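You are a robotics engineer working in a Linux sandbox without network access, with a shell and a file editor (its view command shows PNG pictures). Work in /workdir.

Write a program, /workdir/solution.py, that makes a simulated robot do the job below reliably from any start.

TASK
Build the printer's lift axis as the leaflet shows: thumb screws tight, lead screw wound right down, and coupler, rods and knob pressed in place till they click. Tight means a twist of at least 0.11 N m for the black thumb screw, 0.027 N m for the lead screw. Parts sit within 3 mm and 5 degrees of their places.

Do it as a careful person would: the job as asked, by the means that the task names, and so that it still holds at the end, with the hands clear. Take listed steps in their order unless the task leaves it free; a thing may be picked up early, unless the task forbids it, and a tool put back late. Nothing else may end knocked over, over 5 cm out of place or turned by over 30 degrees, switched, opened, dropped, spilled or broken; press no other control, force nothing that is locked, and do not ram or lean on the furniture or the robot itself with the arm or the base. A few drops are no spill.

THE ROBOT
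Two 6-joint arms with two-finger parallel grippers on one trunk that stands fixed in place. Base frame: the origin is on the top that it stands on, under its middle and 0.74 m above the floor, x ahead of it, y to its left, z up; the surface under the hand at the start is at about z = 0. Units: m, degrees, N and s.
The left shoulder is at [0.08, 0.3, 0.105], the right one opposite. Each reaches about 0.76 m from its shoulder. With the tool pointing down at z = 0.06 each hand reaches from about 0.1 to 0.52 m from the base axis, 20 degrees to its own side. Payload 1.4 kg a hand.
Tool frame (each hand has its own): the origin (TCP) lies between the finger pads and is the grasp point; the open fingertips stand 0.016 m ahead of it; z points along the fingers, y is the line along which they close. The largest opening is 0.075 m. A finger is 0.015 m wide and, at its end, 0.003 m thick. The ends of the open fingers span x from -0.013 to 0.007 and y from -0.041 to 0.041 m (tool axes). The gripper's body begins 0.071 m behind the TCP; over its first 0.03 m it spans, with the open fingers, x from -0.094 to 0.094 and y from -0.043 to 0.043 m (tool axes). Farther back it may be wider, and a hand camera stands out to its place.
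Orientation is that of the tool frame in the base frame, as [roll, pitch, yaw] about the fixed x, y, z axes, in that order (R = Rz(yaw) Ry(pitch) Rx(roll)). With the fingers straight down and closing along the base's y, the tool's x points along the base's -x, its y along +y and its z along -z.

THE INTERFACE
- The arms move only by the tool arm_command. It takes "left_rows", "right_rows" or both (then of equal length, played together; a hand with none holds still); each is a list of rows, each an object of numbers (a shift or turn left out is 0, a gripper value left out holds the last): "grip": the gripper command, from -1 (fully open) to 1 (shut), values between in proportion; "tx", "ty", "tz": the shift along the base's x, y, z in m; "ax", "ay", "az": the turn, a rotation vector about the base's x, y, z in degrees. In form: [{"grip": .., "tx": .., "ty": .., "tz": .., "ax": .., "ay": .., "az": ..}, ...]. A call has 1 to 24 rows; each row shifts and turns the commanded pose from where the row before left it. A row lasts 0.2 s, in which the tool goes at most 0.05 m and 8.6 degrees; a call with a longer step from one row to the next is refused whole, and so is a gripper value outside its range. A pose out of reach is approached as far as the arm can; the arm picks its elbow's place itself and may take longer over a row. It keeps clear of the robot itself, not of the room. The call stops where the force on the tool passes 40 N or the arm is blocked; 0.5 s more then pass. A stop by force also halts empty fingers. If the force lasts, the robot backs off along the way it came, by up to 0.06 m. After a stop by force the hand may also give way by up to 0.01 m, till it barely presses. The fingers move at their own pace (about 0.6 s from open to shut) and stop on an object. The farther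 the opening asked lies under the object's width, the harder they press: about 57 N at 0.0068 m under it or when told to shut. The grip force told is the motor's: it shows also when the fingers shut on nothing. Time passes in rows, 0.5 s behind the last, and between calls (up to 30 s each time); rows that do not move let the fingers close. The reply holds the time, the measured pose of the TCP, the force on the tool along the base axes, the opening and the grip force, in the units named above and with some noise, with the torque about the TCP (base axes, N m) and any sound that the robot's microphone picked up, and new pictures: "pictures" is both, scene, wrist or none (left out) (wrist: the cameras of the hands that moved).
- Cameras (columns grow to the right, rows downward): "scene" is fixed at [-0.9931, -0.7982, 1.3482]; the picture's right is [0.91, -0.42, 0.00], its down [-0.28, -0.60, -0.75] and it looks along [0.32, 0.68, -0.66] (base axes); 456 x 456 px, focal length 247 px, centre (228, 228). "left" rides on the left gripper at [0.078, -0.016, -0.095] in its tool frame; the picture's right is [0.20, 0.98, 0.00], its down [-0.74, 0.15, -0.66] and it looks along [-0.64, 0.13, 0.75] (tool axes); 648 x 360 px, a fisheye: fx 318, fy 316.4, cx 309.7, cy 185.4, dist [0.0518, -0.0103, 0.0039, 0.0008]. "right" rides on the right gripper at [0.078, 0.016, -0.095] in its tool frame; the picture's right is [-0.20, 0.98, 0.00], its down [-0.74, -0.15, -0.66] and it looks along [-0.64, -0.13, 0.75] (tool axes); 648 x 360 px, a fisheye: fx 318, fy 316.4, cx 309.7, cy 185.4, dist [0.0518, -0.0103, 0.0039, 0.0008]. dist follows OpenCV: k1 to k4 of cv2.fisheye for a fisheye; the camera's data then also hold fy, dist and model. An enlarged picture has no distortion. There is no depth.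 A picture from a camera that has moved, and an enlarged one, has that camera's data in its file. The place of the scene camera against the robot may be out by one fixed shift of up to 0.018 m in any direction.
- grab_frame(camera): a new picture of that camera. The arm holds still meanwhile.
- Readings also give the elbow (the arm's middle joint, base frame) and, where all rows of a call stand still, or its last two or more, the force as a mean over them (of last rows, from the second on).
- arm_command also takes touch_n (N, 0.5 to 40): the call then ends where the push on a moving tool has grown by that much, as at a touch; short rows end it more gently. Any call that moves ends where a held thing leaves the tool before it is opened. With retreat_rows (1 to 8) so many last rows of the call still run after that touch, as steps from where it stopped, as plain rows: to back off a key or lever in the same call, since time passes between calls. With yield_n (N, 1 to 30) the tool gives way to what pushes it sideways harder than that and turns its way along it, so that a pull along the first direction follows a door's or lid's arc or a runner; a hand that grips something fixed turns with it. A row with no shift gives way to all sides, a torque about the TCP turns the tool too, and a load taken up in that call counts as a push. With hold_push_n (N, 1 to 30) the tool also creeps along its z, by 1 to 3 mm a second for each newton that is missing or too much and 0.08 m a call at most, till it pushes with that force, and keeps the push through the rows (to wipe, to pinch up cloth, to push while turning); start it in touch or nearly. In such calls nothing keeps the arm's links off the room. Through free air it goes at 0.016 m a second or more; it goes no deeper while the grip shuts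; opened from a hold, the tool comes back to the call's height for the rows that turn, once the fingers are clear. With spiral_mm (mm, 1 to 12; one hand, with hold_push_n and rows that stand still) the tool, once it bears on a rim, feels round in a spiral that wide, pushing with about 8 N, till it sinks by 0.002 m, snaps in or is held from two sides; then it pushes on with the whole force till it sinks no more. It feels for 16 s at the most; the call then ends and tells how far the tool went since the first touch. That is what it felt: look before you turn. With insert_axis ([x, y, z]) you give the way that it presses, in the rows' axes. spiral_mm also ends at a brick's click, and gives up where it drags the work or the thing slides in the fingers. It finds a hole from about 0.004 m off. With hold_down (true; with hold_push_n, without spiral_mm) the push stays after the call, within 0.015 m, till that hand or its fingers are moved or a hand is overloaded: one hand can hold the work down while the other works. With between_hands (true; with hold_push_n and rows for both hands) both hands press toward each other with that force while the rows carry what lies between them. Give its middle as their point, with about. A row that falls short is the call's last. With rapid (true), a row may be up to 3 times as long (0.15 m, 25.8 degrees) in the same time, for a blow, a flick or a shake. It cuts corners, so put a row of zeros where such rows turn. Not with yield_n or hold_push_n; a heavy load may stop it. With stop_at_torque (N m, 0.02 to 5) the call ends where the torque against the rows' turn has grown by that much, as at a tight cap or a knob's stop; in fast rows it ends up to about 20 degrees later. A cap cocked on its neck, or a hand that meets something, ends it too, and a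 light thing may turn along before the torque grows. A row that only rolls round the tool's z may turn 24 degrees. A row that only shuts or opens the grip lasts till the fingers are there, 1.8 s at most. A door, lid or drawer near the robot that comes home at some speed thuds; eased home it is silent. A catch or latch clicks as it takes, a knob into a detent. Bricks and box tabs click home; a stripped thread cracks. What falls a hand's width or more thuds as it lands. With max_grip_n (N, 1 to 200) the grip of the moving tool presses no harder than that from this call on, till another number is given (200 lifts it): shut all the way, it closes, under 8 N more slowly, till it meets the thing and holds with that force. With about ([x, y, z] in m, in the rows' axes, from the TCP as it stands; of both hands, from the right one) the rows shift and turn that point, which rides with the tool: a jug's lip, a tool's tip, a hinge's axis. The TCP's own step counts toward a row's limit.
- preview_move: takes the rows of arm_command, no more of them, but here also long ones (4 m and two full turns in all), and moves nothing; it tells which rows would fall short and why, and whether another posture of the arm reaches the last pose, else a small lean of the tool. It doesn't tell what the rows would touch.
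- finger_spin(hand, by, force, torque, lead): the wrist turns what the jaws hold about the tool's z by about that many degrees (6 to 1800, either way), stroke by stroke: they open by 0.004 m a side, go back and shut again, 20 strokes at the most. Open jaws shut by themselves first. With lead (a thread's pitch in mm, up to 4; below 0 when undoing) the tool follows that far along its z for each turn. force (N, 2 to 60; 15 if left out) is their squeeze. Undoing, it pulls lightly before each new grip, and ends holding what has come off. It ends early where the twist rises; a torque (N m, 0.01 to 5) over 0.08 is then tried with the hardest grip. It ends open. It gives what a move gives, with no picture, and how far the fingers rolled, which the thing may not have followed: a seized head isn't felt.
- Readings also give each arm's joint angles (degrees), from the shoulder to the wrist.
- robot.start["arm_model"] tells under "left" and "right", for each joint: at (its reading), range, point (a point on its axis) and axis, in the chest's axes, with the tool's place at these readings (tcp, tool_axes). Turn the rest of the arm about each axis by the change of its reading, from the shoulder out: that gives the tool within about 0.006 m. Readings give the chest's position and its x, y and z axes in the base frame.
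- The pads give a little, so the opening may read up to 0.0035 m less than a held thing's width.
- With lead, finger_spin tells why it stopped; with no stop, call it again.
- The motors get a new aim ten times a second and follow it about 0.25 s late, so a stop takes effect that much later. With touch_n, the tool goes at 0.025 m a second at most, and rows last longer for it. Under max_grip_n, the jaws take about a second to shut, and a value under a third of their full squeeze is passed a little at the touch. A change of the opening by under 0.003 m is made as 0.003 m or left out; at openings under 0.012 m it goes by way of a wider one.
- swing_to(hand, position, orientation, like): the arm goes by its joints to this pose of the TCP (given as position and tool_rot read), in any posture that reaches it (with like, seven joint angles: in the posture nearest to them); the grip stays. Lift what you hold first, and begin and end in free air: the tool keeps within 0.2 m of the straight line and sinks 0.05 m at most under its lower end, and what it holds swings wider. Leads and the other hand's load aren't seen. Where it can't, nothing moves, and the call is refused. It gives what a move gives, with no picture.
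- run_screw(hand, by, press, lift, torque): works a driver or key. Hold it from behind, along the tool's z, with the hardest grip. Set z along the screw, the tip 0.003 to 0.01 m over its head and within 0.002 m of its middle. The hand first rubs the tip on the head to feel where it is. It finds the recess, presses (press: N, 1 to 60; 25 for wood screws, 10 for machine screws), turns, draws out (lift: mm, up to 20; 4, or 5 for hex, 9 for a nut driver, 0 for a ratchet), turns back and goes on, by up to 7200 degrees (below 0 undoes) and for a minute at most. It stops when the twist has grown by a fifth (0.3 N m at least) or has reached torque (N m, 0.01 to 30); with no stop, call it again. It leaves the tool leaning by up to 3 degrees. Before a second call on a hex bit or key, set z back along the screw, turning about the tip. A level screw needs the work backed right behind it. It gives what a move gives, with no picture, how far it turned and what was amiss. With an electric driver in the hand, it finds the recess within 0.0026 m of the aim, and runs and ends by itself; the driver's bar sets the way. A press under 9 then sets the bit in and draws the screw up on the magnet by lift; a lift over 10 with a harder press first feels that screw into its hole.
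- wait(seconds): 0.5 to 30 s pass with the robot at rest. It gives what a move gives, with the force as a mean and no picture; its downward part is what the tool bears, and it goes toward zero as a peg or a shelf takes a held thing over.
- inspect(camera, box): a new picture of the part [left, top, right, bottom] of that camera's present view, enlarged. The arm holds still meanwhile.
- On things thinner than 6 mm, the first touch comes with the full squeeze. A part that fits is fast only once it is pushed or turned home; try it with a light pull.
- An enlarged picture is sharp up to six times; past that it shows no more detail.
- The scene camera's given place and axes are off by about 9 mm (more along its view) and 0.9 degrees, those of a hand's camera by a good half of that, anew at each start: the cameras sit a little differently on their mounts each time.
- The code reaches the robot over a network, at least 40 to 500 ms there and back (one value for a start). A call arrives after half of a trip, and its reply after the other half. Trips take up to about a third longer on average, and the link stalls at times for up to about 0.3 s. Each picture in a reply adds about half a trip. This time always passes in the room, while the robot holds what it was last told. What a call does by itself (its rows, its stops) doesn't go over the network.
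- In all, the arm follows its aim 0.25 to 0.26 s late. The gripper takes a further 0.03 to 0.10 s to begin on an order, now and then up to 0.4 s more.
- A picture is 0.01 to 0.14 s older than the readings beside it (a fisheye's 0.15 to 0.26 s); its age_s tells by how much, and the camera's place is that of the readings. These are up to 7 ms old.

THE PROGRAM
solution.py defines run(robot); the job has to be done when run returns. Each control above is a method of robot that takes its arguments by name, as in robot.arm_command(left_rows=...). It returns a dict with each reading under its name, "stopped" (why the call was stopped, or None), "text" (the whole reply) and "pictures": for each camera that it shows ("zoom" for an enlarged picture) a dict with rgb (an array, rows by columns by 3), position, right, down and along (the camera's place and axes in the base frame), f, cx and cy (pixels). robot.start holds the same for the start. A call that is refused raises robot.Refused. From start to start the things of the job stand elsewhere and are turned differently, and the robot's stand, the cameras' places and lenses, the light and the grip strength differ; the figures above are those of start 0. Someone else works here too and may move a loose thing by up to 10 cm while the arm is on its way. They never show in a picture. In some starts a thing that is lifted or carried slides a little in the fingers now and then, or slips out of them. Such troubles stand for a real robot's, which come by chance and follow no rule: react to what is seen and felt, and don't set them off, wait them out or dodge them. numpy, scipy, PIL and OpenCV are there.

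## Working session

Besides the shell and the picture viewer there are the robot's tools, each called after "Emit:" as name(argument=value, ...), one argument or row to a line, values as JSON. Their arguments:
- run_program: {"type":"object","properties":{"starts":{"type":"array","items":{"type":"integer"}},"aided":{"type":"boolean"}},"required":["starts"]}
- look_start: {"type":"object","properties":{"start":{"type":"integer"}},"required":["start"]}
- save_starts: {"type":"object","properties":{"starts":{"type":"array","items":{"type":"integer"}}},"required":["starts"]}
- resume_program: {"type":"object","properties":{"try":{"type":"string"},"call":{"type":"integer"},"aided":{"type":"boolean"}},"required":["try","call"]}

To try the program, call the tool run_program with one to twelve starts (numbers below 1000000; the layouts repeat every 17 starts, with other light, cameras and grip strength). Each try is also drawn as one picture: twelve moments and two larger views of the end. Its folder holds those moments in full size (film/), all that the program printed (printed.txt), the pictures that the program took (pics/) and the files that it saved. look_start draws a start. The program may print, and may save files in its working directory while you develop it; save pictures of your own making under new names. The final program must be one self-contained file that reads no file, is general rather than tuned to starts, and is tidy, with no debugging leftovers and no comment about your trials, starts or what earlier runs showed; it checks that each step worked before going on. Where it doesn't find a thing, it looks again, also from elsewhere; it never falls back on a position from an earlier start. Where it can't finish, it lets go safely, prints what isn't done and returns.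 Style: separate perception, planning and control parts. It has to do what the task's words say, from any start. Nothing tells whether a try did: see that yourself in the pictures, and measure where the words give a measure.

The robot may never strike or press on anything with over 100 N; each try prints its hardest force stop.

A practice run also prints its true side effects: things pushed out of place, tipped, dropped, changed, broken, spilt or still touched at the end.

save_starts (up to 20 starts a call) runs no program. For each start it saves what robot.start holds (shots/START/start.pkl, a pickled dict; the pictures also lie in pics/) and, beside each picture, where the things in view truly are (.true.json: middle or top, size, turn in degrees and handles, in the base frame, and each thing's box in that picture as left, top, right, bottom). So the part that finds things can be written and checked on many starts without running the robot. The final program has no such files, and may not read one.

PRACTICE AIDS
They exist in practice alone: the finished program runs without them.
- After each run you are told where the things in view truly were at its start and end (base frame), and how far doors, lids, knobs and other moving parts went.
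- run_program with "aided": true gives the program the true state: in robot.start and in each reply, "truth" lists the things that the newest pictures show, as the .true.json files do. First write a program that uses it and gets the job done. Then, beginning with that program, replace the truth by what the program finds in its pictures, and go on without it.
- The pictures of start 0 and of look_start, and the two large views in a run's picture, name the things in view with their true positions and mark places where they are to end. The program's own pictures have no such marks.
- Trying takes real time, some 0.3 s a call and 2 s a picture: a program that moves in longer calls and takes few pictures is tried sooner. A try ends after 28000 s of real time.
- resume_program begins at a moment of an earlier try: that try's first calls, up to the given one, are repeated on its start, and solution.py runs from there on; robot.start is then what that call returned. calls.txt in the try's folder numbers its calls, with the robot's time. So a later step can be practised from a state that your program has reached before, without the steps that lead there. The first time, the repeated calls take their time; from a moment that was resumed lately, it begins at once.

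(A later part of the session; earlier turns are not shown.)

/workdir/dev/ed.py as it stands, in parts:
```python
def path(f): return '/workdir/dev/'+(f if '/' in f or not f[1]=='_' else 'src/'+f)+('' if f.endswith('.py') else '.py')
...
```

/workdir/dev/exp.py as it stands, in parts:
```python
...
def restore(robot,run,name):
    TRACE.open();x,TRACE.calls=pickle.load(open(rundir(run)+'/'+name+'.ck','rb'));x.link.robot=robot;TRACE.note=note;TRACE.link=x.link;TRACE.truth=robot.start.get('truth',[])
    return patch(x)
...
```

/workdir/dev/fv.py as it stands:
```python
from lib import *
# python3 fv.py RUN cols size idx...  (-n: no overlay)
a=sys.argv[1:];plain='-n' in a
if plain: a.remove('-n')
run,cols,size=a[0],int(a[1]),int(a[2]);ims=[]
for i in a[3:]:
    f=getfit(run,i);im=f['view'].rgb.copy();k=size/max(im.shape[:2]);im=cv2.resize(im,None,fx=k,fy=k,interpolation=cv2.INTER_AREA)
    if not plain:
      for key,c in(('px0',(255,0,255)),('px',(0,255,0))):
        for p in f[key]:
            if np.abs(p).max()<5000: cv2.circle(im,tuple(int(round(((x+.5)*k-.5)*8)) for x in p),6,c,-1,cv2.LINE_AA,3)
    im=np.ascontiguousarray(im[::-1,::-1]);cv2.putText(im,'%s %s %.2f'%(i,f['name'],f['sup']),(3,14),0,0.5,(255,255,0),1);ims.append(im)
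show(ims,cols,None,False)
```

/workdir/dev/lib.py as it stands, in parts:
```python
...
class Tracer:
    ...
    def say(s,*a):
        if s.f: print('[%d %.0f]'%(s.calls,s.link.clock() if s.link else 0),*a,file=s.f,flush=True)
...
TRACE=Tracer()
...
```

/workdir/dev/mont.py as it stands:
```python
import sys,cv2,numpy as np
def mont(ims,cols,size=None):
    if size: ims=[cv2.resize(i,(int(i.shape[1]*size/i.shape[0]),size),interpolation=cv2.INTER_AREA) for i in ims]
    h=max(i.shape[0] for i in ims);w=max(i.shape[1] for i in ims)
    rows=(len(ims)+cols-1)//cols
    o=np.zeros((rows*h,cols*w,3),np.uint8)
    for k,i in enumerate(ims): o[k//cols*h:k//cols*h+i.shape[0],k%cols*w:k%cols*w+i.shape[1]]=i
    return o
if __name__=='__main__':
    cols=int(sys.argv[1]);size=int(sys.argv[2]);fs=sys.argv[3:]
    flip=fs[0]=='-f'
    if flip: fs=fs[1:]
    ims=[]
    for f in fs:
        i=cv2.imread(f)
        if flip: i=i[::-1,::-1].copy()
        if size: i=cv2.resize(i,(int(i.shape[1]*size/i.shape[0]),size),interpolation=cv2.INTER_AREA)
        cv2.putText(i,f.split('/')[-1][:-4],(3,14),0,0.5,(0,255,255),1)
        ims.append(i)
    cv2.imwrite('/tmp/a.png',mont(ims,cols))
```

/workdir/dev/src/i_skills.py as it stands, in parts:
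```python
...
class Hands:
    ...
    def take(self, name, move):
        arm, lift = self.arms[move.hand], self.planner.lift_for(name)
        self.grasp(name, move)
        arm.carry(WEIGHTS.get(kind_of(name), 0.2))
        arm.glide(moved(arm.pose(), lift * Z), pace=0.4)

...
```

```bash
cd /workdir/dev; cat src/d_edges.py; cat src/b_tparts.py
```

```text
# ======================================================================================
# Perception
# ======================================================================================

class View:
    """A picture with its lens; points are given in the camera's own axes."""

    def __init__(self, picture, table_tint):
        self.rgb = np.ascontiguousarray(picture['rgb'])
        self.height, self.width = self.rgb.shape[:2]
        self.focal = np.array([picture['f'], picture.get('fy', picture['f'])], float)
        self.centre = np.array([picture['cx'], picture['cy']], float) - 0.5
        self.dist = picture.get('dist') if picture.get('model') == 'fisheye' else None
        self.table_tint = table_tint
        self.smooth = cv2.GaussianBlur(self.rgb.astype(np.float32), (0, 0), 0.8)

    def bend(self, angle):
        k, a2 = self.dist, angle * angle
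        return angle * (1 + a2 * (k[0] + a2 * (k[1] + a2 * (k[2] + a2 * k[3]))))

    def project(self, points):
        points = np.asarray(points, float)
        if self.dist is None:
            return self.centre + self.focal * points[..., :2] / np.maximum(points[..., 2:], 1e-4)
        r = np.maximum(np.linalg.norm(points[..., :2], axis=-1, keepdims=True), 1e-9)
        return self.centre + self.focal * points[..., :2] / r * self.bend(np.arctan2(r, points[..., 2:]))

    def rays(self, pixels):
        xy = (np.asarray(pixels, float) - self.centre) / self.focal
        if self.dist is None:
            return unit(np.concatenate([xy, np.ones_like(xy[..., :1])], -1))
        r = np.maximum(np.linalg.norm(xy, axis=-1, keepdims=True), 1e-9)
        angle = r.copy()
        for _ in range(6):
            angle = angle * r / self.bend(angle)
        return np.concatenate([xy / r * np.sin(angle), np.cos(angle)], -1)

    def holds(self, pixels, border=3):
        return ((pixels >= border) & (pixels < np.array([self.width, self.height]) - 1 - border)).all(-1)

    def sample(self, pixels):
        pixels = pixels.astype(np.float32)
        return cv2.remap(self.smooth, pixels[..., 0], pixels[..., 1], cv2.INTER_LINEAR,
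                         borderMode=cv2.BORDER_REPLICATE)

    def tones(self, rgb):
        """Redness and blueness against the table's wood, and the logarithm of brightness."""
        return tones_of(rgb) - np.r_[self.table_tint, 0.0]


def tones_of(rgb):
    log = np.log(np.asarray(rgb, np.float32) + 4)
    return np.stack([log[..., 0] - log[..., 1], log[..., 2] - log[..., 1], log.mean(-1)], -1)


def step(value, width):
    return 0.5 + 0.5 * np.tanh(value / width)


def likeness(colour, tones, at_rim=False):
    """How well the tones suit a material, from 0 to 1; near its rim a shiny part mirrors the table."""
    red, blue = tones[..., 0], tones[..., 1]
    if colour == 'teal':
        return step(-0.42 - red, 0.12) * step(0.72 - blue, 0.1)
    if colour in ('orange', 'red'):
        return step(red - 0.36, 0.12)
    if colour == 'blue':
        return step(blue - (0.2 if at_rim else 0.62), 0.15)
    if colour == 'gold':
        return step(-0.25 - blue, 0.12) * step(0.4 - red, 0.1)
    if colour in ('dark', 'slate', 'white', 'alloy'):
        return step(red + 0.42, 0.1) * step(0.25 - red, 0.1) * step(blue + 0.2, 0.1) * step(0.7 - blue, 0.1)
    return np.ones(red.shape, np.float32)


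VIVID = ('teal', 'orange', 'red', 'blue', 'gold')


class Outline:
    """Samples on a model's visible edges, with the material on either side of each and the side that is outside."""

    def __init__(self, points, tangents, before, after, outside, weight):
        self.points, self.tangents, self.outside, self.weight = points, tangents, outside, weight
        self.before, self.after = before, after

    def select(self, keep):
        return Outline(*(values[keep] for values in (self.points, self.tangents, self.before, self.after, self.outside, self.weight)))


def trace(bodies, rays):
    """Distance, material and face normal that each ray from the camera meets first."""
    depth, normal = np.full(len(rays), np.inf), np.zeros((len(rays), 3))
    material = np.full(len(rays), '', dtype='U8')
    for solids, T in bodies:
        eye, local = inverse(T)[:3, 3], rays @ T[:3, :3]
        for solid in solids:
            t, face = solid.cast(eye, local)
            near = t < depth
            if near.any():
                depth[near], material[near] = t[near], solid.colour
                normal[near] = solid.normals[face[near]] @ T[:3, :3].T
                if solid.holes:
                    flat = np.flatnonzero(near & (face >= len(solid.normals) - 2))
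                    material[flat[solid.in_hole(eye + t[flat, None] * local[flat], face[flat])]] = 'hole'
    return depth, material, normal


def visible_outline(solids, T, spacing, others=(), screens=()):
    """The edges of a part at T. Others are known bodies; nothing in front of screens counts."""
    eye = inverse(T)[:3, 3]
    points, tangents = [], []
    for solid in solids:
        p, t = solid.edges(eye, spacing)
        distance = np.linalg.norm(p - eye, axis=1)
        seen = np.ones(len(p), bool)
        for other in solids:
            if other is not solid:
                seen &= other.cast(eye, unit(p - eye))[0] > distance - 0.9 * MM
        points.append(p[seen])
        tangents.append(t[seen])
    points, tangents = np.vstack(points), np.vstack(tangents)
    P = apply(T, points)
    distance = np.linalg.norm(P, axis=1)
    across = unit(np.cross(P, tangents @ T[:3, :3].T)) * 0.7 * MM
    seen = np.ones(len(P), bool)
    for side in (-1, 1):
        rays = unit(P + side * across)
        seen &= trace(others, rays)[0] > distance - 3 * MM
        seen &= trace(screens, unit(P + 2 * side * across))[0] > distance + 4 * MM
    d0, before, n0 = trace([(solids, T), *others], unit(P - across))
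    d1, after, n1 = trace([(solids, T), *others], unit(P + across))
    drop = np.minimum(d1, 9) - np.minimum(d0, 9)
    crease = before == after
    seen &= ~(crease & (((n0 * n1).sum(1) > 0.8) | (before == '') | (before == 'hole')))
    weight = np.where(crease, 0.35, np.where((before == 'hole') | (after == 'hole'), 0.5, 1.0))
    mirrored = ((before == 'gold') & (after == 'orange')) | ((before == 'orange') & (after == 'gold'))
    weight[mirrored] = 0.15
    return Outline(points, tangents, before, after, np.sign(drop) * (np.abs(drop) > 0.004), weight).select(seen)


def edge_scores(view, outline, pixels, normals, reach):
    """For each sample, how much each place along its normal looks like its edge."""
    pitch = max(1.0, reach / 24)
    offsets = np.arange(-int(reach / pitch) - 3, int(reach / pitch) + 4) * pitch
    lines = pixels[:, None] + offsets[:, None] * normals[:, None]
    along = normals[:, None, ::-1] * [-2.0, 2.0]
    rgb = (view.sample(lines) + view.sample(lines + along) + view.sample(lines - along)) / 3
    log = np.log(rgb + 25)
    slope = np.sqrt(((log[:, 4:-2] - log[:, 2:-4]) ** 2).mean(-1))
    tones = view.tones(rgb)
    before, after = tones[:, :-6], tones[:, 6:]
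    gate = np.ones(slope.shape, np.float32)
    for own, other, inner, outer in ((outline.before, outline.after, before, after),
                                     (outline.after, outline.before, after, before)):
        for colour in set(own) - {'', 'hole'}:
            rows = own == colour
            gate[rows] *= 0.04 + 0.96 * likeness(colour, inner[rows], at_rim=True)
            rows = rows & (other != colour) & (other != 'hole')
            contrast = inner[rows] - outer[rows]
            if colour in VIVID:
                gate[rows] *= 1 - 0.9 * likeness(colour, outer[rows])
            elif colour in ('dark', 'slate'):
                plain = ~np.isin(other[rows], (*VIVID, 'dark'))[:, None]
                gate[rows] *= np.where(plain, 0.03 + 0.97 * step(-0.1 - contrast[..., 2], 0.1), 1)
            elif colour in ('white', 'alloy'):
                bare = (other[rows] == '')[:, None]
                gate[rows] *= np.where(bare, 0.25 + 0.75 * step(contrast[..., 1] - 0.03, 0.04), 1)
    peak = np.zeros(slope.shape, bool)
    peak[:, 1:-1] = (slope[:, 1:-1] >= slope[:, :-2]) & (slope[:, 1:-1] > slope[:, 2:])
    bend = np.ones_like(slope)
    bend[:, 1:-1] = np.maximum(2 * slope[:, 1:-1] - slope[:, :-2] - slope[:, 2:], 1e-6)
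    places = np.tile(offsets[3:-3], (len(slope), 1))
    places[:, 1:-1] += pitch * np.clip((slope[:, 2:] - slope[:, :-2]) / (2 * bend[:, 1:-1]), -0.5, 0.5)
    score = peak * gate * slope ** 2 / (slope ** 2 + 0.06 ** 2) * np.minimum(1, 0.5 + 2 * slope)
    return places, score * view.holds(lines[:, 3:-3], 1), pitch


def edge_motion(view, outline, T):
    """Pixels and normals of the samples, and how a twist of the part and a swelling of its outline move them along these."""
    P = apply(T, outline.points)
    pixels = view.project(P)
    gradient = np.stack([(view.project(P + 1e-5 * e) - pixels) / 1e-5 for e in np.eye(3)], -1)
    across = unit(np.cross(P, outline.tangents @ T[:3, :3].T))
    direction = np.einsum('nij,nj->ni', gradient, outline.tangents @ T[:3, :3].T)
    normals = unit(direction[:, ::-1] * [-1, 1])
    normals *= np.sign(np.einsum('ni,nij,nj->n', normals, gradient, across))[:, None]
    g = np.einsum('ni,nij->nj', normals, gradient) @ T[:3, :3]
    usable = view.holds(pixels) & (P[:, 2] > 0.02) & (np.linalg.norm(direction, axis=1) * P[:, 2] > 0.15 * view.focal[0])
    return pixels, normals, np.c_[g, np.cross(outline.points, g), outline.outside * np.linalg.norm(g, axis=1)], usable


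class Fit:
    """A part's pose in the camera, the information on its twist, and the share of edges found."""

    def __init__(self, pose, information, support, samples):
        self.pose, self.information, self.support, self.samples = pose, information, support, samples

    def merit(self):
        return self.support * self.samples / (self.samples + 15)


def fit_edges(view, outline_at, guess, covariance, roughness=0.2 * MM):
    """Moves a model from its guessed pose until its edges lie on those of the picture."""
    T, rng, covariance = guess, np.random.default_rng(0), np.pad(covariance, (0, 1))
    covariance[6, 6] = (0.6 * roughness) ** 2
    prior = np.linalg.inv(covariance)
    failed = Fit(guess, np.zeros((6, 6)), 0.0, 0)
    reach = None
    for _ in range(6):
        outline = outline_at(T)
        pixels, normals, J, usable = edge_motion(view, outline, T)
        if usable.sum() < 12:
            return failed
        outline, pixels, normals, J = outline.select(usable), pixels[usable], normals[usable], J[usable]
        scale = view.focal[0] / norm(apply(T, outline.points.mean(0)))
        fine = max(0.6, roughness * scale)
        first = reach is None
        if first:
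            reach = float(np.clip(2.5 * np.sqrt(((J @ covariance) * J).sum(1)).mean(), 5 * fine, 150))
        last = not first and reach <= 5 * fine
        places, score, pitch = edge_scores(view, outline, pixels, normals, reach)
        offset = np.r_[to_twist(inverse(guess) @ T), 0.0]
        blur = max(fine, reach / 10)
        starts = [np.zeros(7)]
        if first:
            starts += best_twists(score, pitch, outline.weight, J, covariance, blur, rng)
        results = [settle(places, score, outline.weight, J, prior, offset, d,
                          (2 * blur, blur, blur, max(fine, blur / 2)), fine) for d in starts]
        d, _, information, support = max(results, key=lambda r: r[1])
        T = T @ from_twist(d)
        if last:
            break
        reach = max(5 * fine, reach / 3)
    information -= np.outer(information[6], information[6]) / (information[6, 6] + prior[6, 6])
    return Fit(T, information[:6, :6], support, len(J))


def best_twists(score, pitch, weight, J, covariance, blur, rng):
    """The most promising of many random twists."""
    width = 2 * int(1.2 * blur / pitch) + 1
    field = cv2.blur(cv2.dilate(score.astype(np.float32), np.ones((1, width))), (width, 1))
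    field[:, [0, -1]] = 0
    rows = np.arange(len(J))[::max(1, len(J) // 150)]
    draws = rng.standard_normal((3000, 7))
    twists = draws @ np.linalg.cholesky(covariance).T
    columns = np.clip(np.rint(twists @ J[rows].T / pitch).astype(int) + score.shape[1] // 2, 0, score.shape[1] - 1)
    merit = field[rows, columns] @ weight[rows] / weight[rows].sum() - 0.002 * (draws ** 2).sum(1)
    return list(twists[np.argsort(-merit)[:8]])


def settle(places, score, weight, J, prior, offset, d, widths, fine):
    """Alternates between choosing an edge for each sample and solving for the twist."""
    rows = np.arange(len(J))
    share = min(1.0, 14 / weight.sum())
    for width in (*widths, widths[-1]):
        pull = score * np.exp(-0.5 * ((places - (J @ d)[:, None]) / width) ** 2)
        best = pull.argmax(1)
        strength = pull[rows, best]
        w = weight * strength / (strength + 0.15) * share / (0.6 * fine) ** 2
        information = J.T @ (J * w[:, None])
        d = np.linalg.solve(information + prior, J.T @ (w * places[rows, best]) - prior @ offset)
    merit = strength @ weight / weight.sum() - 0.002 * (d + offset) @ prior @ (d + offset)
    hit = (score * (np.abs(places - (J @ d)[:, None]) < 2 * fine)).max(1) > 0.12
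    return d, merit, information, float(hit @ weight / weight.sum())


def bar(colour, z0, z1, holes=()):
    return Solid(octagon(116, 34, 8), z0, z1, colour, holes=holes, bevel=0.7)


POST_Y, ROD_X = 31.0, 42.0
RIPPLE, THREAD_END = 2 * MM, 94.5 * MM
SHAPES = {
    'foot': [Solid(octagon(150, 86, 6), 2, 8, 'dark', bevel=0.7),
             Solid(octagon(116, 54.2, 8), 8, 28, 'teal', bevel=0.7,
                   holes=[octagon(42.7, 42.7, 3.5), disc(10.1, ROD_X), disc(10.1, -ROD_X)]),
             *(Solid(disc(14, 0, y), 8, 45.4, 'teal', holes=[disc(5.6, 0, y)], bevel=0.7) for y in (POST_Y, -POST_Y))],
    'motor': [Solid(octagon(42, 42, 4), 0, 8.5, 'alloy'), Solid(octagon(41.8, 41.8, 6), 8.5, 29.6, 'dark'),
              Solid(octagon(42, 42, 4), 29.6, 38, 'alloy',
                    holes=[disc(3, x, y) for x in (-15.5, 15.5) for y in (-15.5, 15.5)]),
              Solid(disc(22.3), 38, 40, 'alloy'), Solid(disc(5), 40, 60, 'steel')],
    'strap': [Solid(octagon(78, 34, 7), 0, 8.2, 'orange', bevel=0.7,
                    holes=[disc(22.4), disc(5.2, POST_Y), disc(5.2, -POST_Y)])],
    'screw': [Solid(disc(4.8), 0, 16, 'steel'), Solid(disc(9.8), 16, 21, 'dark'), Solid(disc(16.4), 21, 32, 'dark')],
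    'coupler': [Solid(disc(19), 0, 25, 'blue', bevel=0.8, holes=[disc(8.8)], under=[disc(5.6)])],
    'rod': [Solid(disc(10), 0, 159, 'steel', bevel=0.1), Solid(disc(10.05), 159, 167.8, 'dark', bevel=0.1),
            Solid(disc(9.95), 167.8, 168.8, 'steel', bevel=0.1), Solid(disc(7.6), 168.8, 170, 'steel', bevel=0.1)],
    'sleeve': [Solid(disc(20), 0, 60, 'white', holes=[disc(11.8)], under=[disc(11.8)])],
    'carriage': [bar('orange', 0, 16, [disc(14.9, ROD_X), disc(14.9, -ROD_X)]),
                 Solid(disc(21.5), 16, 20.2, 'gold', holes=[disc(10.3)])],
    'bushing': [Solid(disc(14.8), 0, 15, 'gold'), Solid(disc(21), 15, 24, 'gold', holes=[disc(11.7)])],
    'lead screw': [Solid(disc(8), 0, 135, 'steel')],
    'top block': [bar('teal', 0, 18), Solid(disc(22), 18, 19, 'steel', holes=[disc(8.5)])],
    'knob': [Solid(disc(25.2), 0, 17, 'red', under=[disc(9)])],
    'stand': [Solid(octagon(220, 42, 4), 0, 4.5, 'slate'),
              Solid(octagon(196, 25, 4), 4.5, 25.5, 'slate',
                    holes=[disc(11.5, 84), disc(11.5, 42), disc(9.3), disc(5.4, -42), disc(5.4, -84)])],
}


def kind_of(name):
    return name.rstrip(' 12')


def shape_of(name):
    return SHAPES[kind_of(name)]


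def bounds(solids):
    """Lowest and highest corner of the box round the solids."""
    corners = np.vstack([np.c_[s.outline, np.full(len(s.outline), z)] for s in solids for z in (s.z0, s.z1)])
    return corners.min(0), corners.max(0)


def middle_of(name):
    return sum(bounds(shape_of(name))) / 2


def corners_of(solids):
    return np.array(list(itertools.product(*np.array(bounds(solids)).T)))


class Block:
    """A box or an upright cylinder (in its own frame) that the arms keep clear of."""

    def __init__(self, pose, half, is_round=False):
        self.pose, self.half, self.is_round = pose, np.array(half, float), is_round
        self.extent = np.abs(pose[:3, :3]) @ self.half

    def distance(self, points):
        over = np.abs((points - self.pose[:3, 3]) @ self.pose[:3, :3])
        if self.is_round:
            over = np.c_[np.hypot(over[:, 0], over[:, 1]) - self.half[0], over[:, 2] - self.half[2]]
        else:
            over -= self.half
        return np.sqrt((np.maximum(over, 0) ** 2).sum(1)) + np.minimum(over.max(1), 0)


def blocks_of(name, pose):
    found = []
    for solid in shape_of(name):
        low, high = bounds([solid])
        found.append(Block(pose @ shift(*(low + high) / 2), (high - low) / 2, solid.circle is not None))
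    return found


def part_balls(name):
    """Balls (x, y, z, radius) that fill a part."""
    balls = []
    for solid in shape_of(name):
        low, high = bounds([solid])
        radius = float(np.clip((high - low).min() / 2, 0.004, 0.011))
        spans = [np.linspace(a + radius, b - radius, 1 + int((b - a) / radius / 2)) if b - a > 2.4 * radius
                 else [(a + b) / 2] for a, b in zip(low, high)]
        balls += [(*centre, radius) for centre in itertools.product(*spans)]
    return np.array(balls)


BARS = ('carriage', 'top block')
SYMMETRY = {'foot': 2, 'motor': 4, 'strap': 2, 'carriage': 2, 'top block': 2, 'stand': 2}


def symmetry_of(name):
    """How many turns about its upright axis leave a part the same; 0 for a round one."""
    return SYMMETRY.get(kind_of(name), 0)


def roughness_of(name):
    """How far a part's outline strays from its model; knurled ones stray more."""
    return (0.4 if kind_of(name) in ('screw', 'knob') else 0.2) * MM


def top_of(name):
    return bounds(shape_of(name))[1] * Z


def is_long(name):
    return top_of(name)[2] > 0.1


def end_for_end(name):
    return shift(*top_of(name)) @ turn(Y, 180)


def main_solid(name):
    return max(shape_of(name), key=lambda solid: np.prod(np.subtract(*bounds([solid])[::-1])))


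def heart_of(name):
    return sum(bounds([main_solid(name)])) / 2


def reach_of(name):
    return float(np.linalg.norm(corners_of(shape_of(name)) - heart_of(name), axis=1).max())


def is_lying(pose):
    return 30 < lean_of(pose) < 150


def can_roll(name, pose):
    return is_lying(pose) and not symmetry_of(name)


def is_upside_down(name, pose):
    """Whether a round part stands on its head."""
    return not symmetry_of(name) and lean_of(pose) > 150


def yaws_of(name, rest, step_):
    """Turns about the vertical, so many degrees apart, that tell a part's poses in one way of resting apart."""
    if is_lying(rest):
        return np.arange(0, 360, step_)
    return np.arange(0, 360 / symmetry_of(name), step_) if symmetry_of(name) else np.zeros(1)


TUMBLES = {'motor': [(Y, 90)], 'strap': [(X, 90)], 'carriage': [(X, 90), (Y, 180)], 'top block': [(X, 90), (Y, 180)]}


def laid_down(name, T):
    """A part turned as T is, with its lowest corner on the table and its heart over the origin."""
    return moved(T, -np.r_[apply(T, heart_of(name))[:2], apply(T, corners_of(shape_of(name)))[:, 2].min()])


def stood_on_end(name):
    return laid_down(name, turn(Y, 90 * (name in BARS)))


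def resting_poses(name):
    """The ways a part can rest on the table, as frames from the spot under its heart; upright first."""
    if symmetry_of(name):
        return [np.eye(4)] + [laid_down(name, turn(*tumble)) for tumble in TUMBLES.get(name, ())]
    profile = np.array([(side * s.circle[2], z) for s in shape_of(name) for side in (-1, 1) for z in (s.z0, s.z1)])
    hull, poses = ConvexHull(profile), []
    for (out, up, offset), (a, b) in zip(hull.equations, hull.simplices):
        if out > -1e-6 and norm(profile[a] - profile[b]) > max(0.008, 0.3 * -offset, 0.1 * np.ptp(profile[:, 1])):
            T = shift(z=-offset) @ turn(Y, np.degrees(np.arctan2(out, -up)))
            poses.append(moved(T, -apply(T, heart_of(name)) * [1, 1, 0]))
    return [T for T in sorted(poses, key=lean_of) if lean_of(T) < 150 or kind_of(name) != 'sleeve']
```

```bash
cd /workdir/dev; sed -n '/    def close(self, hand, points)/,/    def remeasure/p' src/f_eyes.py; cat ed.py
```

```text
    def close(self, hand, points):
        """An enlarged picture that holds these points of the camera's frame, or None."""
        lens = self.lens[hand]
        pixels = lens.project(points)
        low, high = pixels.min(0) - 4, pixels.max(0) + 4
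        grow = np.maximum(0, np.maximum(54, 0.7 * (high - low).max()) - (high - low)) / 2
        low, high = np.maximum(low - grow, 0), np.minimum(high + grow, [lens.width, lens.height])
        if (high - low).min() < 20 or (points[:, 2] < 0.02).all():
            return None
        return View(self.link.picture(hand, [int(v) for v in (*low, *high)]), self.tint[hand])

    def surroundings(self, hand, name):
        """The other parts near a part, and the fingers, in a camera's frame."""
        to_camera = inverse(self.belief.pose(camera_of(hand)))
        centre = apply(to_camera @ self.belief.pose(name), middle_of(name))
        reach = norm(np.subtract(*bounds(shape_of(name)))) / 2
        others = []
        for other in self.belief.parts():
            if other != name:
                T = to_camera @ self.belief.pose(other)
                at = apply(T, middle_of(other))
                apart = norm(at - unit(centre) * np.clip(at @ unit(centre), 0, norm(centre) + 0.1))
                if apart < reach + norm(np.subtract(*bounds(shape_of(other)))) / 2:
                    others.append((shape_of(other), T))
        return others, [(finger_bodies(self.link.opening(h)), to_camera @ self.belief.pose(h)) for h in HANDS]

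    def outliner(self, hand, name):
        solids, around = shape_of(name), self.surroundings(hand, name)
        spacing = np.clip(norm(np.subtract(*bounds(solids))) / 45, 0.001, 0.0035)
        return lambda T: visible_outline(solids, T, spacing, *around)

    def fit(self, hand, name, view, outline_at, least_support):
        guess, J, prior = self.belief.relative(camera_of(hand), name)
        prior = 1.004 * prior + spread(0.08, 0.06)
        fit = self.fitted(hand, name, view, outline_at, guess, prior)
        twist = to_twist(inverse(guess) @ fit.pose)
        surprise = float(np.sqrt(twist @ np.linalg.solve(prior, twist)))
        if kind_of(name) == 'screw' and self.belief.parent[name] == 'base':
            least_support = max(least_support, 0.66)
        good = fit.support >= least_support and surprise < 7 if fit.samples >= LEAST_SAMPLES else None
        TRACE('fit', hand=hand, name=name, view=view, outline_at=outline_at, guess=guess, prior=prior, fit=fit, surprise=surprise, good=good)
        if good:
            cap = np.linalg.solve(np.eye(6) + fit.information @ (0.004 * prior), fit.information)
            self.belief.absorb(J, prior, twist, cap)
        return good

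    def framed(self, hand, name, points=None):
        """An enlarged picture of the place where a part, or these points of it, should be."""
        T, _, covariance = self.belief.relative(camera_of(hand), name)
        margin = min(0.04, 0.004 + 2 * np.sqrt(np.trace(covariance[:3, :3]) / 2))
        points = corners_of(shape_of(name)) if points is None else points
        return self.close(hand, (apply(T, points)[:, None] + margin * np.vstack([np.eye(3), -np.eye(3)])).reshape(-1, 3))

    def measure(self, hand, name, view=None, least_support=0.45):
        """Looks at a part where it should be; tells whether it is there, or None if that place is hidden."""
        outline_at, T = self.outliner(hand, name), self.belief.relative(camera_of(hand), name)[0]
        outline = outline_at(T)
        in_view = edge_motion(view or self.lens[hand], outline, T)[3]
        if in_view.sum() < LEAST_SAMPLES:
            return None
        view = view or self.framed(hand, name, outline.points[in_view])
        return view and self.fit(hand, name, view, outline_at, least_support)

    def track(self, hands, name, doubts):
        """Measures a part that may have moved by one of these growing amounts."""
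        self.belief.loosen(name, doubts[0])
        results = [self.measure(hand, name) for hand in hands]
        if True in results or False not in results:
            return True in results or None
        return any(self.hunt(hands, name, doubt) for doubt in doubts[1:])

    def guesses(self, hands, name, doubt):
        """Pictures of all the room that a doubt leaves a part, and changes of its pose that suit one of them, best first."""
        before = self.belief.snapshot()
        self.belief.loosen(name, doubt)
        views = [(hand, self.framed(hand, name), self.outliner(hand, name)) for hand in hands]
        views = [view for view in views if view[1]]
        self.belief.go_back(before)
        sizes, axes = np.linalg.eigh(doubt)
        draws = np.random.default_rng(0).standard_normal((30, 6)) * np.linspace(0, 1.3, 30)[:, None] ** 0.5
        trials = []
        for draw, (hand, view, outline_at) in zip(draws, itertools.cycle(views)):
            pose = self.belief.relative(camera_of(hand), name)[0]
            fit = self.trial(hand, name, view, outline_at, from_twist(axes @ (np.sqrt(np.abs(sizes)) * draw)), doubt / 4)
            trials.append((fit.merit(), inverse(pose) @ fit.pose, hand))
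        return views, sorted(trials, key=lambda trial: -trial[0])

    def remeasure(self, name, change, doubt, views, first, least_support):
def path(f): return '/workdir/dev/'+(f if '/' in f or not f[1]=='_' else 'src/'+f)+('' if f.endswith('.py') else '.py')
def sub(f,*pairs):
    p=path(f);s=open(p).read()
    for a,b in zip(pairs[::2],pairs[1::2]):
        assert s.count(a)==1,(s.count(a),a)
        s=s.replace(a,b)
    open(p,'w').write(s)
def cut(f,a,b,new):
    p=path(f);s=open(p).read()
    assert s.count(a)==1,(s.count(a),a)
    i=s.index(a);j=s.index(b,i+1) if b else len(s);open(p,'w').write(s[:i]+new+s[j:])
```

```bash
cd /workdir/dev; awk -F'[[ ]' '$2>=1169 && $2<1215' ../runs/063_start128/log.txt | cut -c1-170 | grep -v "roll name" | head -40; awk -F'[[ ]' '$2>=1245 && $2<1330' ../runs/063_start128/log.txt | cut -c1-170 | grep -v "roll name\|hunt" | head -40
```

```text
[1169 2172]   reply arm_command {} stopped in row 13 (right hand): the held thing left the tool; the commanded pose is now the measured one ['heard: thud']
[1169 2175] MISHAP Setback the right arm stopped: stopped in row 13 (right hand): the held thing left the tool; the commanded pose is now the measured one ['fit', 'put', 
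[1183 2206] identify name=top block merits=[(0.69, 180, -116), (0.62, 180, -116), (0.34, 90, 64), (0.32, 90, 64)]
[1183 2206] fit#263 right top block sup 0.84 n 117 surprise 2.1  [-0.2  0.8 -1.   0.1  0.1  0. ]
[1183 2206] move name=top block hand=right cost=10.2782 tilt=150.0 pinch=[0.     0.     0.0095] relay=[0.274, -0.411, 0.058]
[1188 2217] fit#264 right top block sup 0.65 n 122 surprise 1.0  [-0.8 -0.1 -0.3  0.   0.1 -0. ]
[1190 2219] fit#265 right top block sup 0.19 n 120 surprise 1.0 BAD [ 0.1  0.1 -0.   0.   0.1 -0.1]
[1191 2222] MISHAP Missing the top block is not where it was ['fit', 'fetch', 'take', 'grasp']
[1195 2225] fit#266 right top block sup 0.43 n 150 surprise 0.9 BAD [ 0.3  0.3  0.1 -0.   0.  -1.1]
[1196 2225] hunt name=top block merit=0.4145 change=[-2.2 -0.1  0.4 -0.1  0.3 -0.9]
[1196 2225] fit#267 right top block sup 0.45 n 153 surprise 0.9 BAD [-0.2 -0.   0.2  0.   0.1  0.1]
[1196 2225] hunt name=top block merit=0.407 change=[-2.2 -0.1  0.4 -0.1  0.3 -0.9]
[1196 2225] fit#268 right top block sup 0.45 n 153 surprise 1.0 BAD [-0.3 -0.   0.2 -0.   0.1  0.1]
[1196 2225] hunt name=top block merit=0.4047 change=[-2.2 -0.   0.3  0.1  0.2 -0.9]
[1196 2225] fit#269 right top block sup 0.45 n 153 surprise 1.0 BAD [-0.3 -0.1  0.2 -0.   0.1  0.1]
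[1198 2232] fit#270 right top block sup 0.79 n 146 surprise 1.8  [-0.   1.4 -0.4 -0.   0.1 -1.5]
[1198 2232] move name=top block hand=right cost=11.434 tilt=150.0 pinch=[0.     0.     0.0095] relay=[0.274, -0.411, 0.058]
[1201 2239] fit#271 right top block sup 0.61 n 122 surprise 2.2  [-1.4 -1.1 -0.2  0.   0.1  1.5]
[1203 2241] fit#272 right top block sup 0.22 n 120 surprise 1.2 BAD [-0.5  0.   0.1 -0.   0.2 -0.1]
[1204 2244] MISHAP Missing the top block is not where it was ['fit', 'fetch', 'take', 'grasp']
[1209 2250] fit#273 right top block sup 0.78 n 133 surprise 2.1  [ 0.2  0.5  0.7 -0.1  0.2  0.3]
[1209 2250] move name=top block hand=right cost=12.0919 tilt=142.0 pinch=[0.0012 0.     0.0079] relay=[0.274, -0.411, 0.058]
[1212 2256] fit#274 right top block sup 0.28 n 119 surprise 1.9 BAD [-0.7 -0.9 -0.2  0.1  0.2 -0.3]
[1213 2256] hunt name=top block merit=0.6397 change=[ 4.7 -0.9 -0.   0.1  0.2 -0.3]
[1213 2256] fit#275 right top block sup 0.31 n 119 surprise 2.4 BAD [-5.4  0.  -0.1  0.   0.2  0. ]
[1213 2256] hunt name=top block merit=0.6314 change=[ 4.5 -1.  -0.1  0.   0.2 -0.3]
[1213 2256] fit#276 right top block sup 0.31 n 119 surprise 2.3 BAD [-5.1  0.  -0.1  0.   0.2 -0. ]
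[1213 2256] hunt name=top block merit=0.6242 change=[ 2.8 -1.  -0.1 -0.1  0.4 -0.3]
[1213 2256] fit#277 right top block sup 0.32 n 119 surprise 1.9 BAD [-3.3  0.1 -0.1  0.   0.2  0. ]
[1213 2256] MISHAP Missing the top block is not where it was ['fit', 'fetch', 'take', 'grasp']
[1245 2303] fit#289 right top block sup 0.75 n 149 surprise 1.6  [ 1.7  0.   0.3 -0.1  0.1 -0.9]
[1245 2303] move name=top block hand=right cost=16.4801 tilt=150.0 pinch=[0.     0.     0.0095] relay=[0.274, -0.411, 0.058]
[1247 2308] fit#290 right top block sup 0.76 n 125 surprise 1.8  [-0.1  0.3 -0.1 -0.   0.2  0.9]
[1249 2310] fit#291 right top block sup 0.28 n 122 surprise 1.0 BAD [ 0.1  0.3  0.  -0.   0.1 -0. ]
[1250 2312] MISHAP Missing the top block is not where it was ['fit', 'fetch', 'take', 'grasp']
[1254 2317] fit#292 right top block sup 0.77 n 148 surprise 1.3  [ 1.  -0.1  0.3 -0.1  0.1 -0.9]
[1254 2317] move name=top block hand=right cost=17.2895 tilt=165.0 pinch=[0.0229 0.     0.0061] relay=[0.205, -0.114, 0.058]
[1257 2323] fit#293 right top block sup 0.79 n 130 surprise 1.7  [-1.   0.4 -0.  -0.   0.1  0.9]
[1259 2326] fit#294 right top block sup 0.83 n 127 surprise 1.1  [ 0.5 -0.   0.  -0.   0.1 -0.1]
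[1264 2333] gripped name=top block w=0.0337 miss=[-0.6 -0.5  0.1]
[1265 2333]   reply arm_command {} stopped in row 4 (right hand): the held thing left the tool; the commanded pose is now the measured one []
[1265 2335] MISHAP Setback the right arm stopped: stopped in row 4 (right hand): the held thing left the tool; the commanded pose is now the measured one ['fit', 'fetch',
[1278 2357] identify name=top block merits=[(0.74, 180, -110), (0.72, 180, -110), (0.32, 90, 70), (0.3, 90, -110)]
[1278 2357] fit#295 right top block sup 0.86 n 115 surprise 1.8  [-1.2 -1.7  0.8 -0.1 -0.1  0.1]
[1278 2357] move name=top block hand=right cost=14.0967 tilt=142.0 pinch=[0.0242 0.     0.0067] relay=[0.274, -0.411, 0.058]
[1282 2368] fit#296 right top block sup 0.91 n 128 surprise 1.7  [ 1.2  1.2  0.6 -0.1  0.   0.2]
[1284 2371] fit#297 right top block sup 0.60 n 125 surprise 1.5  [-0.8 -0.8 -0.3  0.  -0.  -0. ]
[1287 2376] gripped name=top block w=0.0334 miss=[ 0.1 -0.2 -0.4]
[1293 2391] fit#298 right top block sup 0.50 n 87 surprise 0.6 BAD [-0.3 -0.   0.3  0.  -0.3 -0.1]
[1294 2391] fit#299 right top block sup 0.53 n 88 surprise 0.4  [-0.2 -0.1  0.1  0.   0.   0.1]
[1294 2391] fit#300 right top block sup 0.48 n 87 surprise 0.8  [-0.1  0.2 -0.3 -0.1 -0.4 -0.3]
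[1294 2391] fit#301 right top block sup 0.48 n 87 surprise 0.8  [-0.1  0.2 -0.3 -0.  -0.4 -0.3]
[1294 2391] held name=top block merits=[0.41 0.41 0.37 0.37] changes=[[0, 0, 0, 0, 0, 0], [-1, -1, 1, 0, 0, 0], [-1, 0, 0, 0, 0, 0], [-1, 0, 1, 0, 0, 0]]
[1299 2400] lowered name=top block height=-0.1908 floor=0.0 F=[-0.9  0.1  1.2] lat=[0.2 0.4]
[1301 2403] move name=top block hand=right cost=5.2803 tilt=55.0 pinch=[0.     0.     0.0095] relay=False
[1306 2414] fit#302 right top block sup 0.37 n 135 surprise 1.0 BAD [ 0.2 -0.6  1.3  0.  -0.1 -0. ]
[1307 2414] fit#303 right top block sup 0.42 n 135 surprise 0.3 BAD [ 0.1 -0.  -0.  -0.1  0.   0. ]
[1307 2414] fit#304 right top block sup 0.40 n 135 surprise 0.2 BAD [ 0.1  0.  -0.   0.1 -0.  -0. ]
[1307 2414] fit#305 right top block sup 0.40 n 135 surprise 0.3 BAD [ 0.1  0.  -0.   0.1 -0.  -0. ]
[1307 2414] MISHAP Missing the top block is not where it was ['fit', 'fetch', 'take', 'grasp']
[1312 2424] fit#306 right top block sup 0.52 n 201 surprise 0.6  [ 0.1 -0.6  0.5 -0.3 -0.1 -0. ]
[1312 2424] move name=top block hand=right cost=6.1649 tilt=60.0 pinch=[0.     0.     0.0095] relay=False
[1315 2429] fit#307 right top block sup 1.00 n 44 surprise 1.1  [ 0.3  0.1  0.6  0.6 -0.   0. ]
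[1317 2431] fit#308 right top block sup 0.75 n 94 surprise 3.2  [ 0.2 -0.1  0.8 -0.4 -0.4 -0. ]
[1320 2437] gripped name=top block w=0.0335 miss=[-0.7  0.3 -0.3]
[1326 2453] fit#309 right rod 1 sup 0.95 n 22 surprise 1.4  [-1.6 -0.6 -0.1 -0.1 -0.  -0.3]
[1327 2453] fit#310 left rod 1 sup 0.96 n 94 surprise 0.8  [ 0.3 -0.2  0.4 -0.   0.1  0. ]
[1328 2453] fit#311 left rod 2 sup 0.97 n 99 surprise 1.1  [-0.8 -0.6  0.2  0.1  0.   0.6]
[1329 2453] fit#312 right lead screw sup 0.97 n 36 surprise 2.7  [-0.1 -0.8 -0.9  0.1 -0.   0.2]
```

```bash
cd /workdir/dev; python3 fv.py 063_start128 4 380 263 264 265 266 270 291 298 302
```

```text
(no output)
```

View /tmp/a.png

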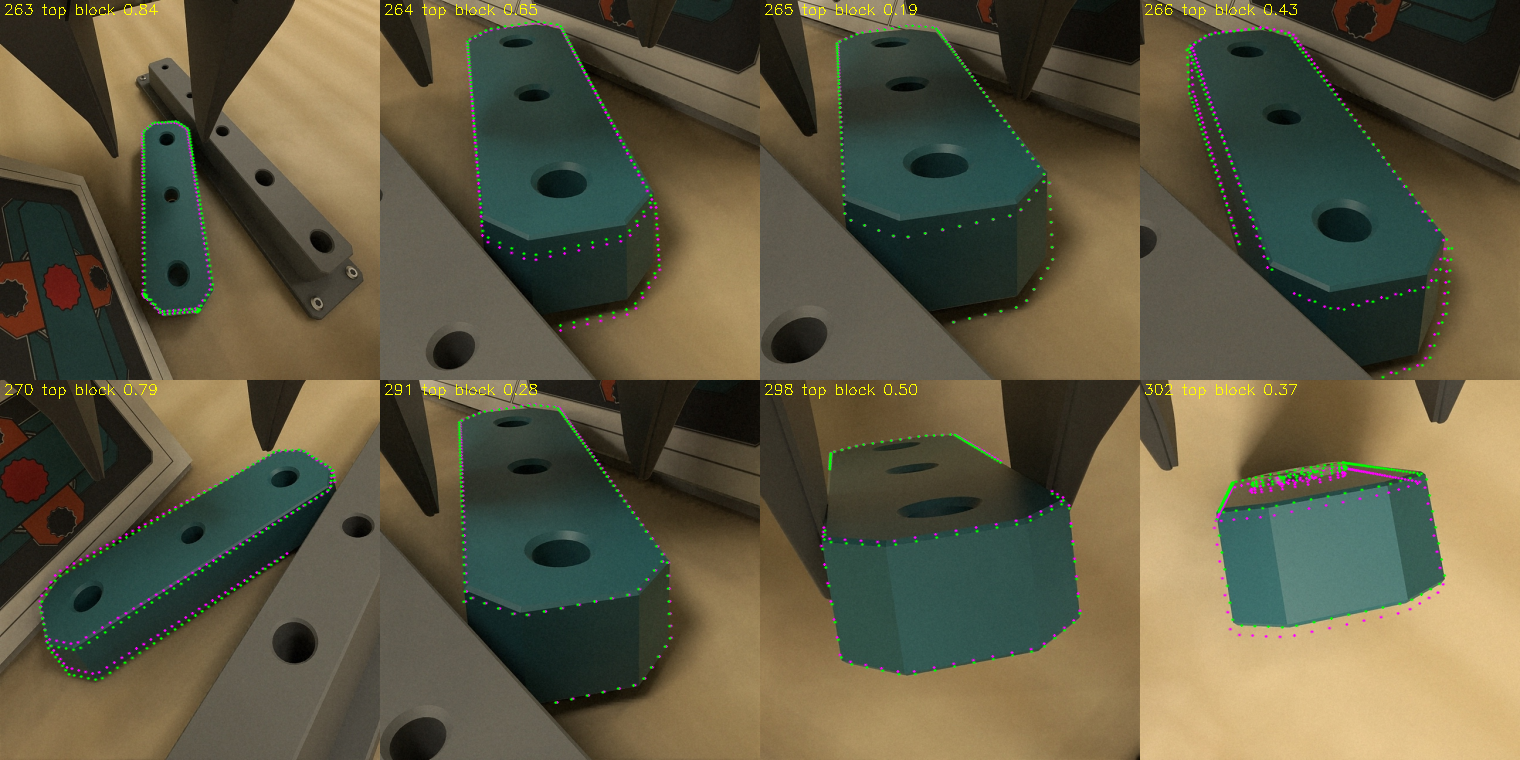

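```bash
cd /workdir/dev; grep -h "stop_at_torque" ../runs/063_start133/log.txt | cut -c1-250 | sed -n '1,2p'; grep -n shyness src/* | cut -c1-140
cat > /workdir/solution.py <<'EOF'
import sys; sys.path.insert(0,'/workdir/dev')
from exp import *
import lib
@guarded
def run(robot):
    x=restore(robot,'063_start135','0742');x.link.take(robot.start)
    def look(tag):
        r=robot.grab_frame(camera='left');TRACE.say(tag,[(t['name'],t['centre'],t['tilt']) for t in r['truth'] if t['name'] in('stop sleeve','guide rod','axis foot')],r['left_gripper_width'],r['left_wrist_force'],r['left_position'])
        cv2.imwrite(tag+'.png',r['pictures']['left']['rgb'][::-1,::-1,::-1])
    look('s0')
    for k in range(8):
        robot.arm_command(left_rows=[dict(tz=-0.005),{}]);look('s%d'%(k+1))
EOF
```

```text
[428 805]   reply arm_command {'stop_at_torque': 0.15} stopped in row 17 (right hand): the torque grew by the amount asked; the commanded pose is now the measured one []
[532 1046]   reply arm_command {'stop_at_torque': 0.15} stopped in row 13 (right hand): the torque grew by the amount asked; the commanded pose is now the measured one []
src/e_belief.py:20:        self.unlucky, self.trodden, self.shyness = {hand: [] for hand in HANDS}, {hand: [] for hand in HANDS}, 0.0
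src/g_plan.py:125:            gap[close] = np.minimum(gap[close], guarded - self.belief.shyness)
src/g_plan.py:128:        return np.minimum(gap, (apart.min(1).reshape(len(q), -1) - radii[mine]).min(1) - 0.02 - self.belief.shyness)
src/h_control.py:41:        self.belief.shyness = min(0.012, self.belief.shyness + 0.003 * ("robot's body" in text or 'other arm' in text))
```

Emit:
resume_program(
  try="063_start135",
  call=774,
  aided=true,
)

```text
start 135: the program ran to its end; ended at 1250 s after 1 calls; force stops 0; side effects: la sleeve0 is still touched; picture: runs/065_start135/film.png
truly, at the start (base frame, m): axis foot middle [0.219, 0.089, 0.023], turned -162.0 degrees; motor strap middle [0.352, 0.25, 0.004], turned -70.0 degrees; stop sleeve middle [0.327, -0.09, 0.03], turned -162.0 degrees; brass bushing middle [0.385, 0.102, 0.012], turned -127.0 degrees; stop sleeve middle [0.301, 0.378, 0.03], turned -69.0 degrees; brass bushing middle [0.407, 0.184, 0.012], turned -72.0 degrees; lift carriage middle [0.323, -0.183, 0.01], turned -24.0 degrees; top block middle [0.205, -0.094, 0.009], turned 109.0 degrees; black thumb screw middle [0.455, -0.169, 0.009], turned -60.0 degrees; guide rod middle [0.412, -0.036, 0.09], turned 90.0 degrees; black thumb screw middle [0.446, -0.259, 0.009], turned -146.0 degrees; guide rod middle [0.412, -0.078, 0.09], turned 90.0 degrees; shaft coupler middle [0.279, 0.23, 0.01], turned 37.0 degrees; lead screw middle [0.412, -0.12, 0.073], turned 90.0 degrees; jog knob middle [0.456, 0.167, 0.009], turned -62.0 degrees; filament drive wheel middle [0.38, 0.472, 0.009], turned 90.0 degrees
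truly, at the end (base frame, m): axis foot middle [0.22, 0.088, 0.023], turned -161.0 degrees; lift motor middle [0.22, 0.087, 0.038], turned 109.0 degrees; motor strap middle [0.22, 0.088, 0.05], turned -161.0 degrees; stop sleeve middle [0.259, 0.102, 0.205], turned 82.0 degrees; brass bushing middle [0.385, 0.102, 0.012], turned -127.0 degrees; brass bushing middle [0.407, 0.184, 0.012], turned -72.0 degrees; lift carriage middle [0.323, -0.183, 0.01], turned -24.0 degrees; top block middle [0.205, -0.094, 0.009], turned 109.0 degrees; black thumb screw middle [0.23, 0.058, 0.053], turned -110.0 degrees; guide rod middle [0.259, 0.101, 0.093], turned -146.0 degrees; black thumb screw middle [0.21, 0.117, 0.053], turned 121.0 degrees; guide rod middle [0.18, 0.074, 0.093], turned 124.0 degrees; shaft coupler middle [0.22, 0.087, 0.069], turned 31.0 degrees; lead screw middle [0.412, -0.12, 0.073], turned 90.0 degrees; jog knob middle [0.456, 0.167, 0.009], turned -62.0 degrees; leaflet middle [0.6, 0.081, 0.133], turned -92.0 degrees
','axis foot')],r['left_gripper_width'],r['left_wrist_force'],r['left_position'])
                                                                                                                                                                   ~^^^^^^^^^^^^^^^^^^^^^^
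KeyError: 'left_gripper_width'
```

```bash
cd /workdir/dev; cat > /workdir/solution.py <<'EOF'
import sys; sys.path.insert(0,'/workdir/dev')
from exp import *
import lib
@guarded
def run(robot):
    x=restore(robot,'063_start135','0742');m=robot.start
    def look(tag):
        r=robot.grab_frame(camera='left');TRACE.say(tag,[(t['name'][:6],t['centre'],t['tilt']) for t in r['truth'] if t['name'] in('stop sleeve','guide rod') and t['centre'][2]>0.05],m['left_gripper_width'],m['left_wrist_force'],m['left_position'])
        cv2.imwrite(tag+'.png',r['pictures']['left']['rgb'][::-1,::-1,::-1])
    look('s0')
    for k in range(8):
        m=robot.arm_command(left_rows=[dict(tz=-0.005),{}]);look('s%d'%(k+1))
EOF
```

```text
(no output)
```

Emit:
resume_program(
  try="063_start135",
  call=774,
  aided=true,
)

```text
start 135: the program ran to its end; ended at 1258 s after 17 calls; force stops 0; side effects: la sleeve0 is still touched; picture: runs/066_start135/film.png
truly, at the start (base frame, m): axis foot middle [0.219, 0.089, 0.023], turned -162.0 degrees; motor strap middle [0.352, 0.25, 0.004], turned -70.0 degrees; stop sleeve middle [0.327, -0.09, 0.03], turned -162.0 degrees; brass bushing middle [0.385, 0.102, 0.012], turned -127.0 degrees; stop sleeve middle [0.301, 0.378, 0.03], turned -69.0 degrees; brass bushing middle [0.407, 0.184, 0.012], turned -72.0 degrees; lift carriage middle [0.323, -0.183, 0.01], turned -24.0 degrees; top block middle [0.205, -0.094, 0.009], turned 109.0 degrees; black thumb screw middle [0.455, -0.169, 0.009], turned -60.0 degrees; guide rod middle [0.412, -0.036, 0.09], turned 90.0 degrees; black thumb screw middle [0.446, -0.259, 0.009], turned -146.0 degrees; guide rod middle [0.412, -0.078, 0.09], turned 90.0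 degrees; shaft coupler middle [0.279, 0.23, 0.01], turned 37.0 degrees; lead screw middle [0.412, -0.12, 0.073], turned 90.0 degrees; jog knob middle [0.456, 0.167, 0.009], turned -62.0 degrees; filament drive wheel middle [0.38, 0.472, 0.009], turned 90.0 degrees
truly, at the end (base frame, m): axis foot middle [0.22, 0.088, 0.023], turned -161.0 degrees; lift motor middle [0.22, 0.087, 0.038], turned 109.0 degrees; motor strap middle [0.22, 0.088, 0.05], turned -161.0 degrees; stop sleeve middle [0.259, 0.102, 0.165], turned 82.0 degrees; brass bushing middle [0.385, 0.102, 0.012], turned -127.0 degrees; brass bushing middle [0.407, 0.184, 0.012], turned -72.0 degrees; lift carriage middle [0.323, -0.183, 0.01], turned -24.0 degrees; top block middle [0.205, -0.094, 0.009], turned 109.0 degrees; black thumb screw middle [0.23, 0.058, 0.053], turned -110.0 degrees; guide rod middle [0.259, 0.101, 0.093], turned -146.0 degrees; black thumb screw middle [0.21, 0.117, 0.053], turned 121.0 degrees; guide rod middle [0.18, 0.074, 0.093], turned 124.0 degrees; shaft coupler middle [0.219, 0.087, 0.069], turned 31.0 degrees; lead screw middle [0.412, -0.12, 0.073], turned 90.0 degrees; jog knob middle [0.456, 0.167, 0.009], turned -62.0 degrees; leaflet middle [0.6, 0.081, 0.133], turned -92.0 degrees
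```

```bash
cd /workdir/dev; cat ../runs/066_start135/log.txt | cut -c1-260; python3 - <<'E'
from lib import *
cv2.imwrite('/tmp/a.png',mont([cv2.imread('/workdir/runs/066_start135/s%d.png'%k)[20:300,180:480].copy() for k in range(8)],4,None))
E
```

```text
[742 1189] s0 [('stop s', [0.259, 0.102, 0.205], 1), ('guide ', [0.259, 0.101, 0.093], 0), ('guide ', [0.18, 0.074, 0.093], 0)] 0.0188 [0.7, -1.1, 1.1] [0.2556, 0.0951, 0.2388]
[742 1189] s1 [('stop s', [0.259, 0.102, 0.201], 1), ('guide ', [0.259, 0.101, 0.093], 0), ('guide ', [0.18, 0.074, 0.093], 0)] 0.0188 [0.2, -0.1, 1.4] [0.2555, 0.0951, 0.2345]
[742 1189] s2 [('stop s', [0.259, 0.102, 0.194], 0), ('guide ', [0.259, 0.101, 0.093], 0), ('guide ', [0.18, 0.074, 0.093], 0)] 0.0188 [0.9, -0.7, 1.6] [0.256, 0.0948, 0.2283]
[742 1189] s3 [('stop s', [0.259, 0.102, 0.189], 1), ('guide ', [0.259, 0.101, 0.093], 0), ('guide ', [0.18, 0.074, 0.093], 0)] 0.0188 [0.0, -0.5, 0.9] [0.2558, 0.0946, 0.2229]
[742 1189] s4 [('stop s', [0.259, 0.102, 0.185], 1), ('guide ', [0.259, 0.101, 0.093], 0), ('guide ', [0.18, 0.074, 0.093], 0)] 0.0188 [0.9, -1.4, 0.3] [0.2559, 0.0951, 0.219]
[742 1189] s5 [('stop s', [0.259, 0.102, 0.18], 1), ('guide ', [0.259, 0.101, 0.093], 0), ('guide ', [0.18, 0.074, 0.093], 0)] 0.0188 [0.3, -0.4, 0.9] [0.256, 0.095, 0.2141]
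[742 1189] s6 [('stop s', [0.259, 0.102, 0.175], 1), ('guide ', [0.259, 0.101, 0.093], 0), ('guide ', [0.18, 0.074, 0.093], 0)] 0.0188 [0.0, -0.8, 0.2] [0.2558, 0.0949, 0.2092]
[742 1189] s7 [('stop s', [0.26, 0.102, 0.17], 1), ('guide ', [0.259, 0.101, 0.093], 0), ('guide ', [0.18, 0.074, 0.093], 0)] 0.0188 [1.2, -0.7, 0.8] [0.2562, 0.0945, 0.2034]
[742 1189] s8 [('stop s', [0.259, 0.102, 0.165], 1), ('guide ', [0.259, 0.101, 0.093], 0), ('guide ', [0.18, 0.074, 0.093], 0)] 0.0188 [0.6, -1.3, 0.9] [0.2557, 0.0946, 0.1988]
```

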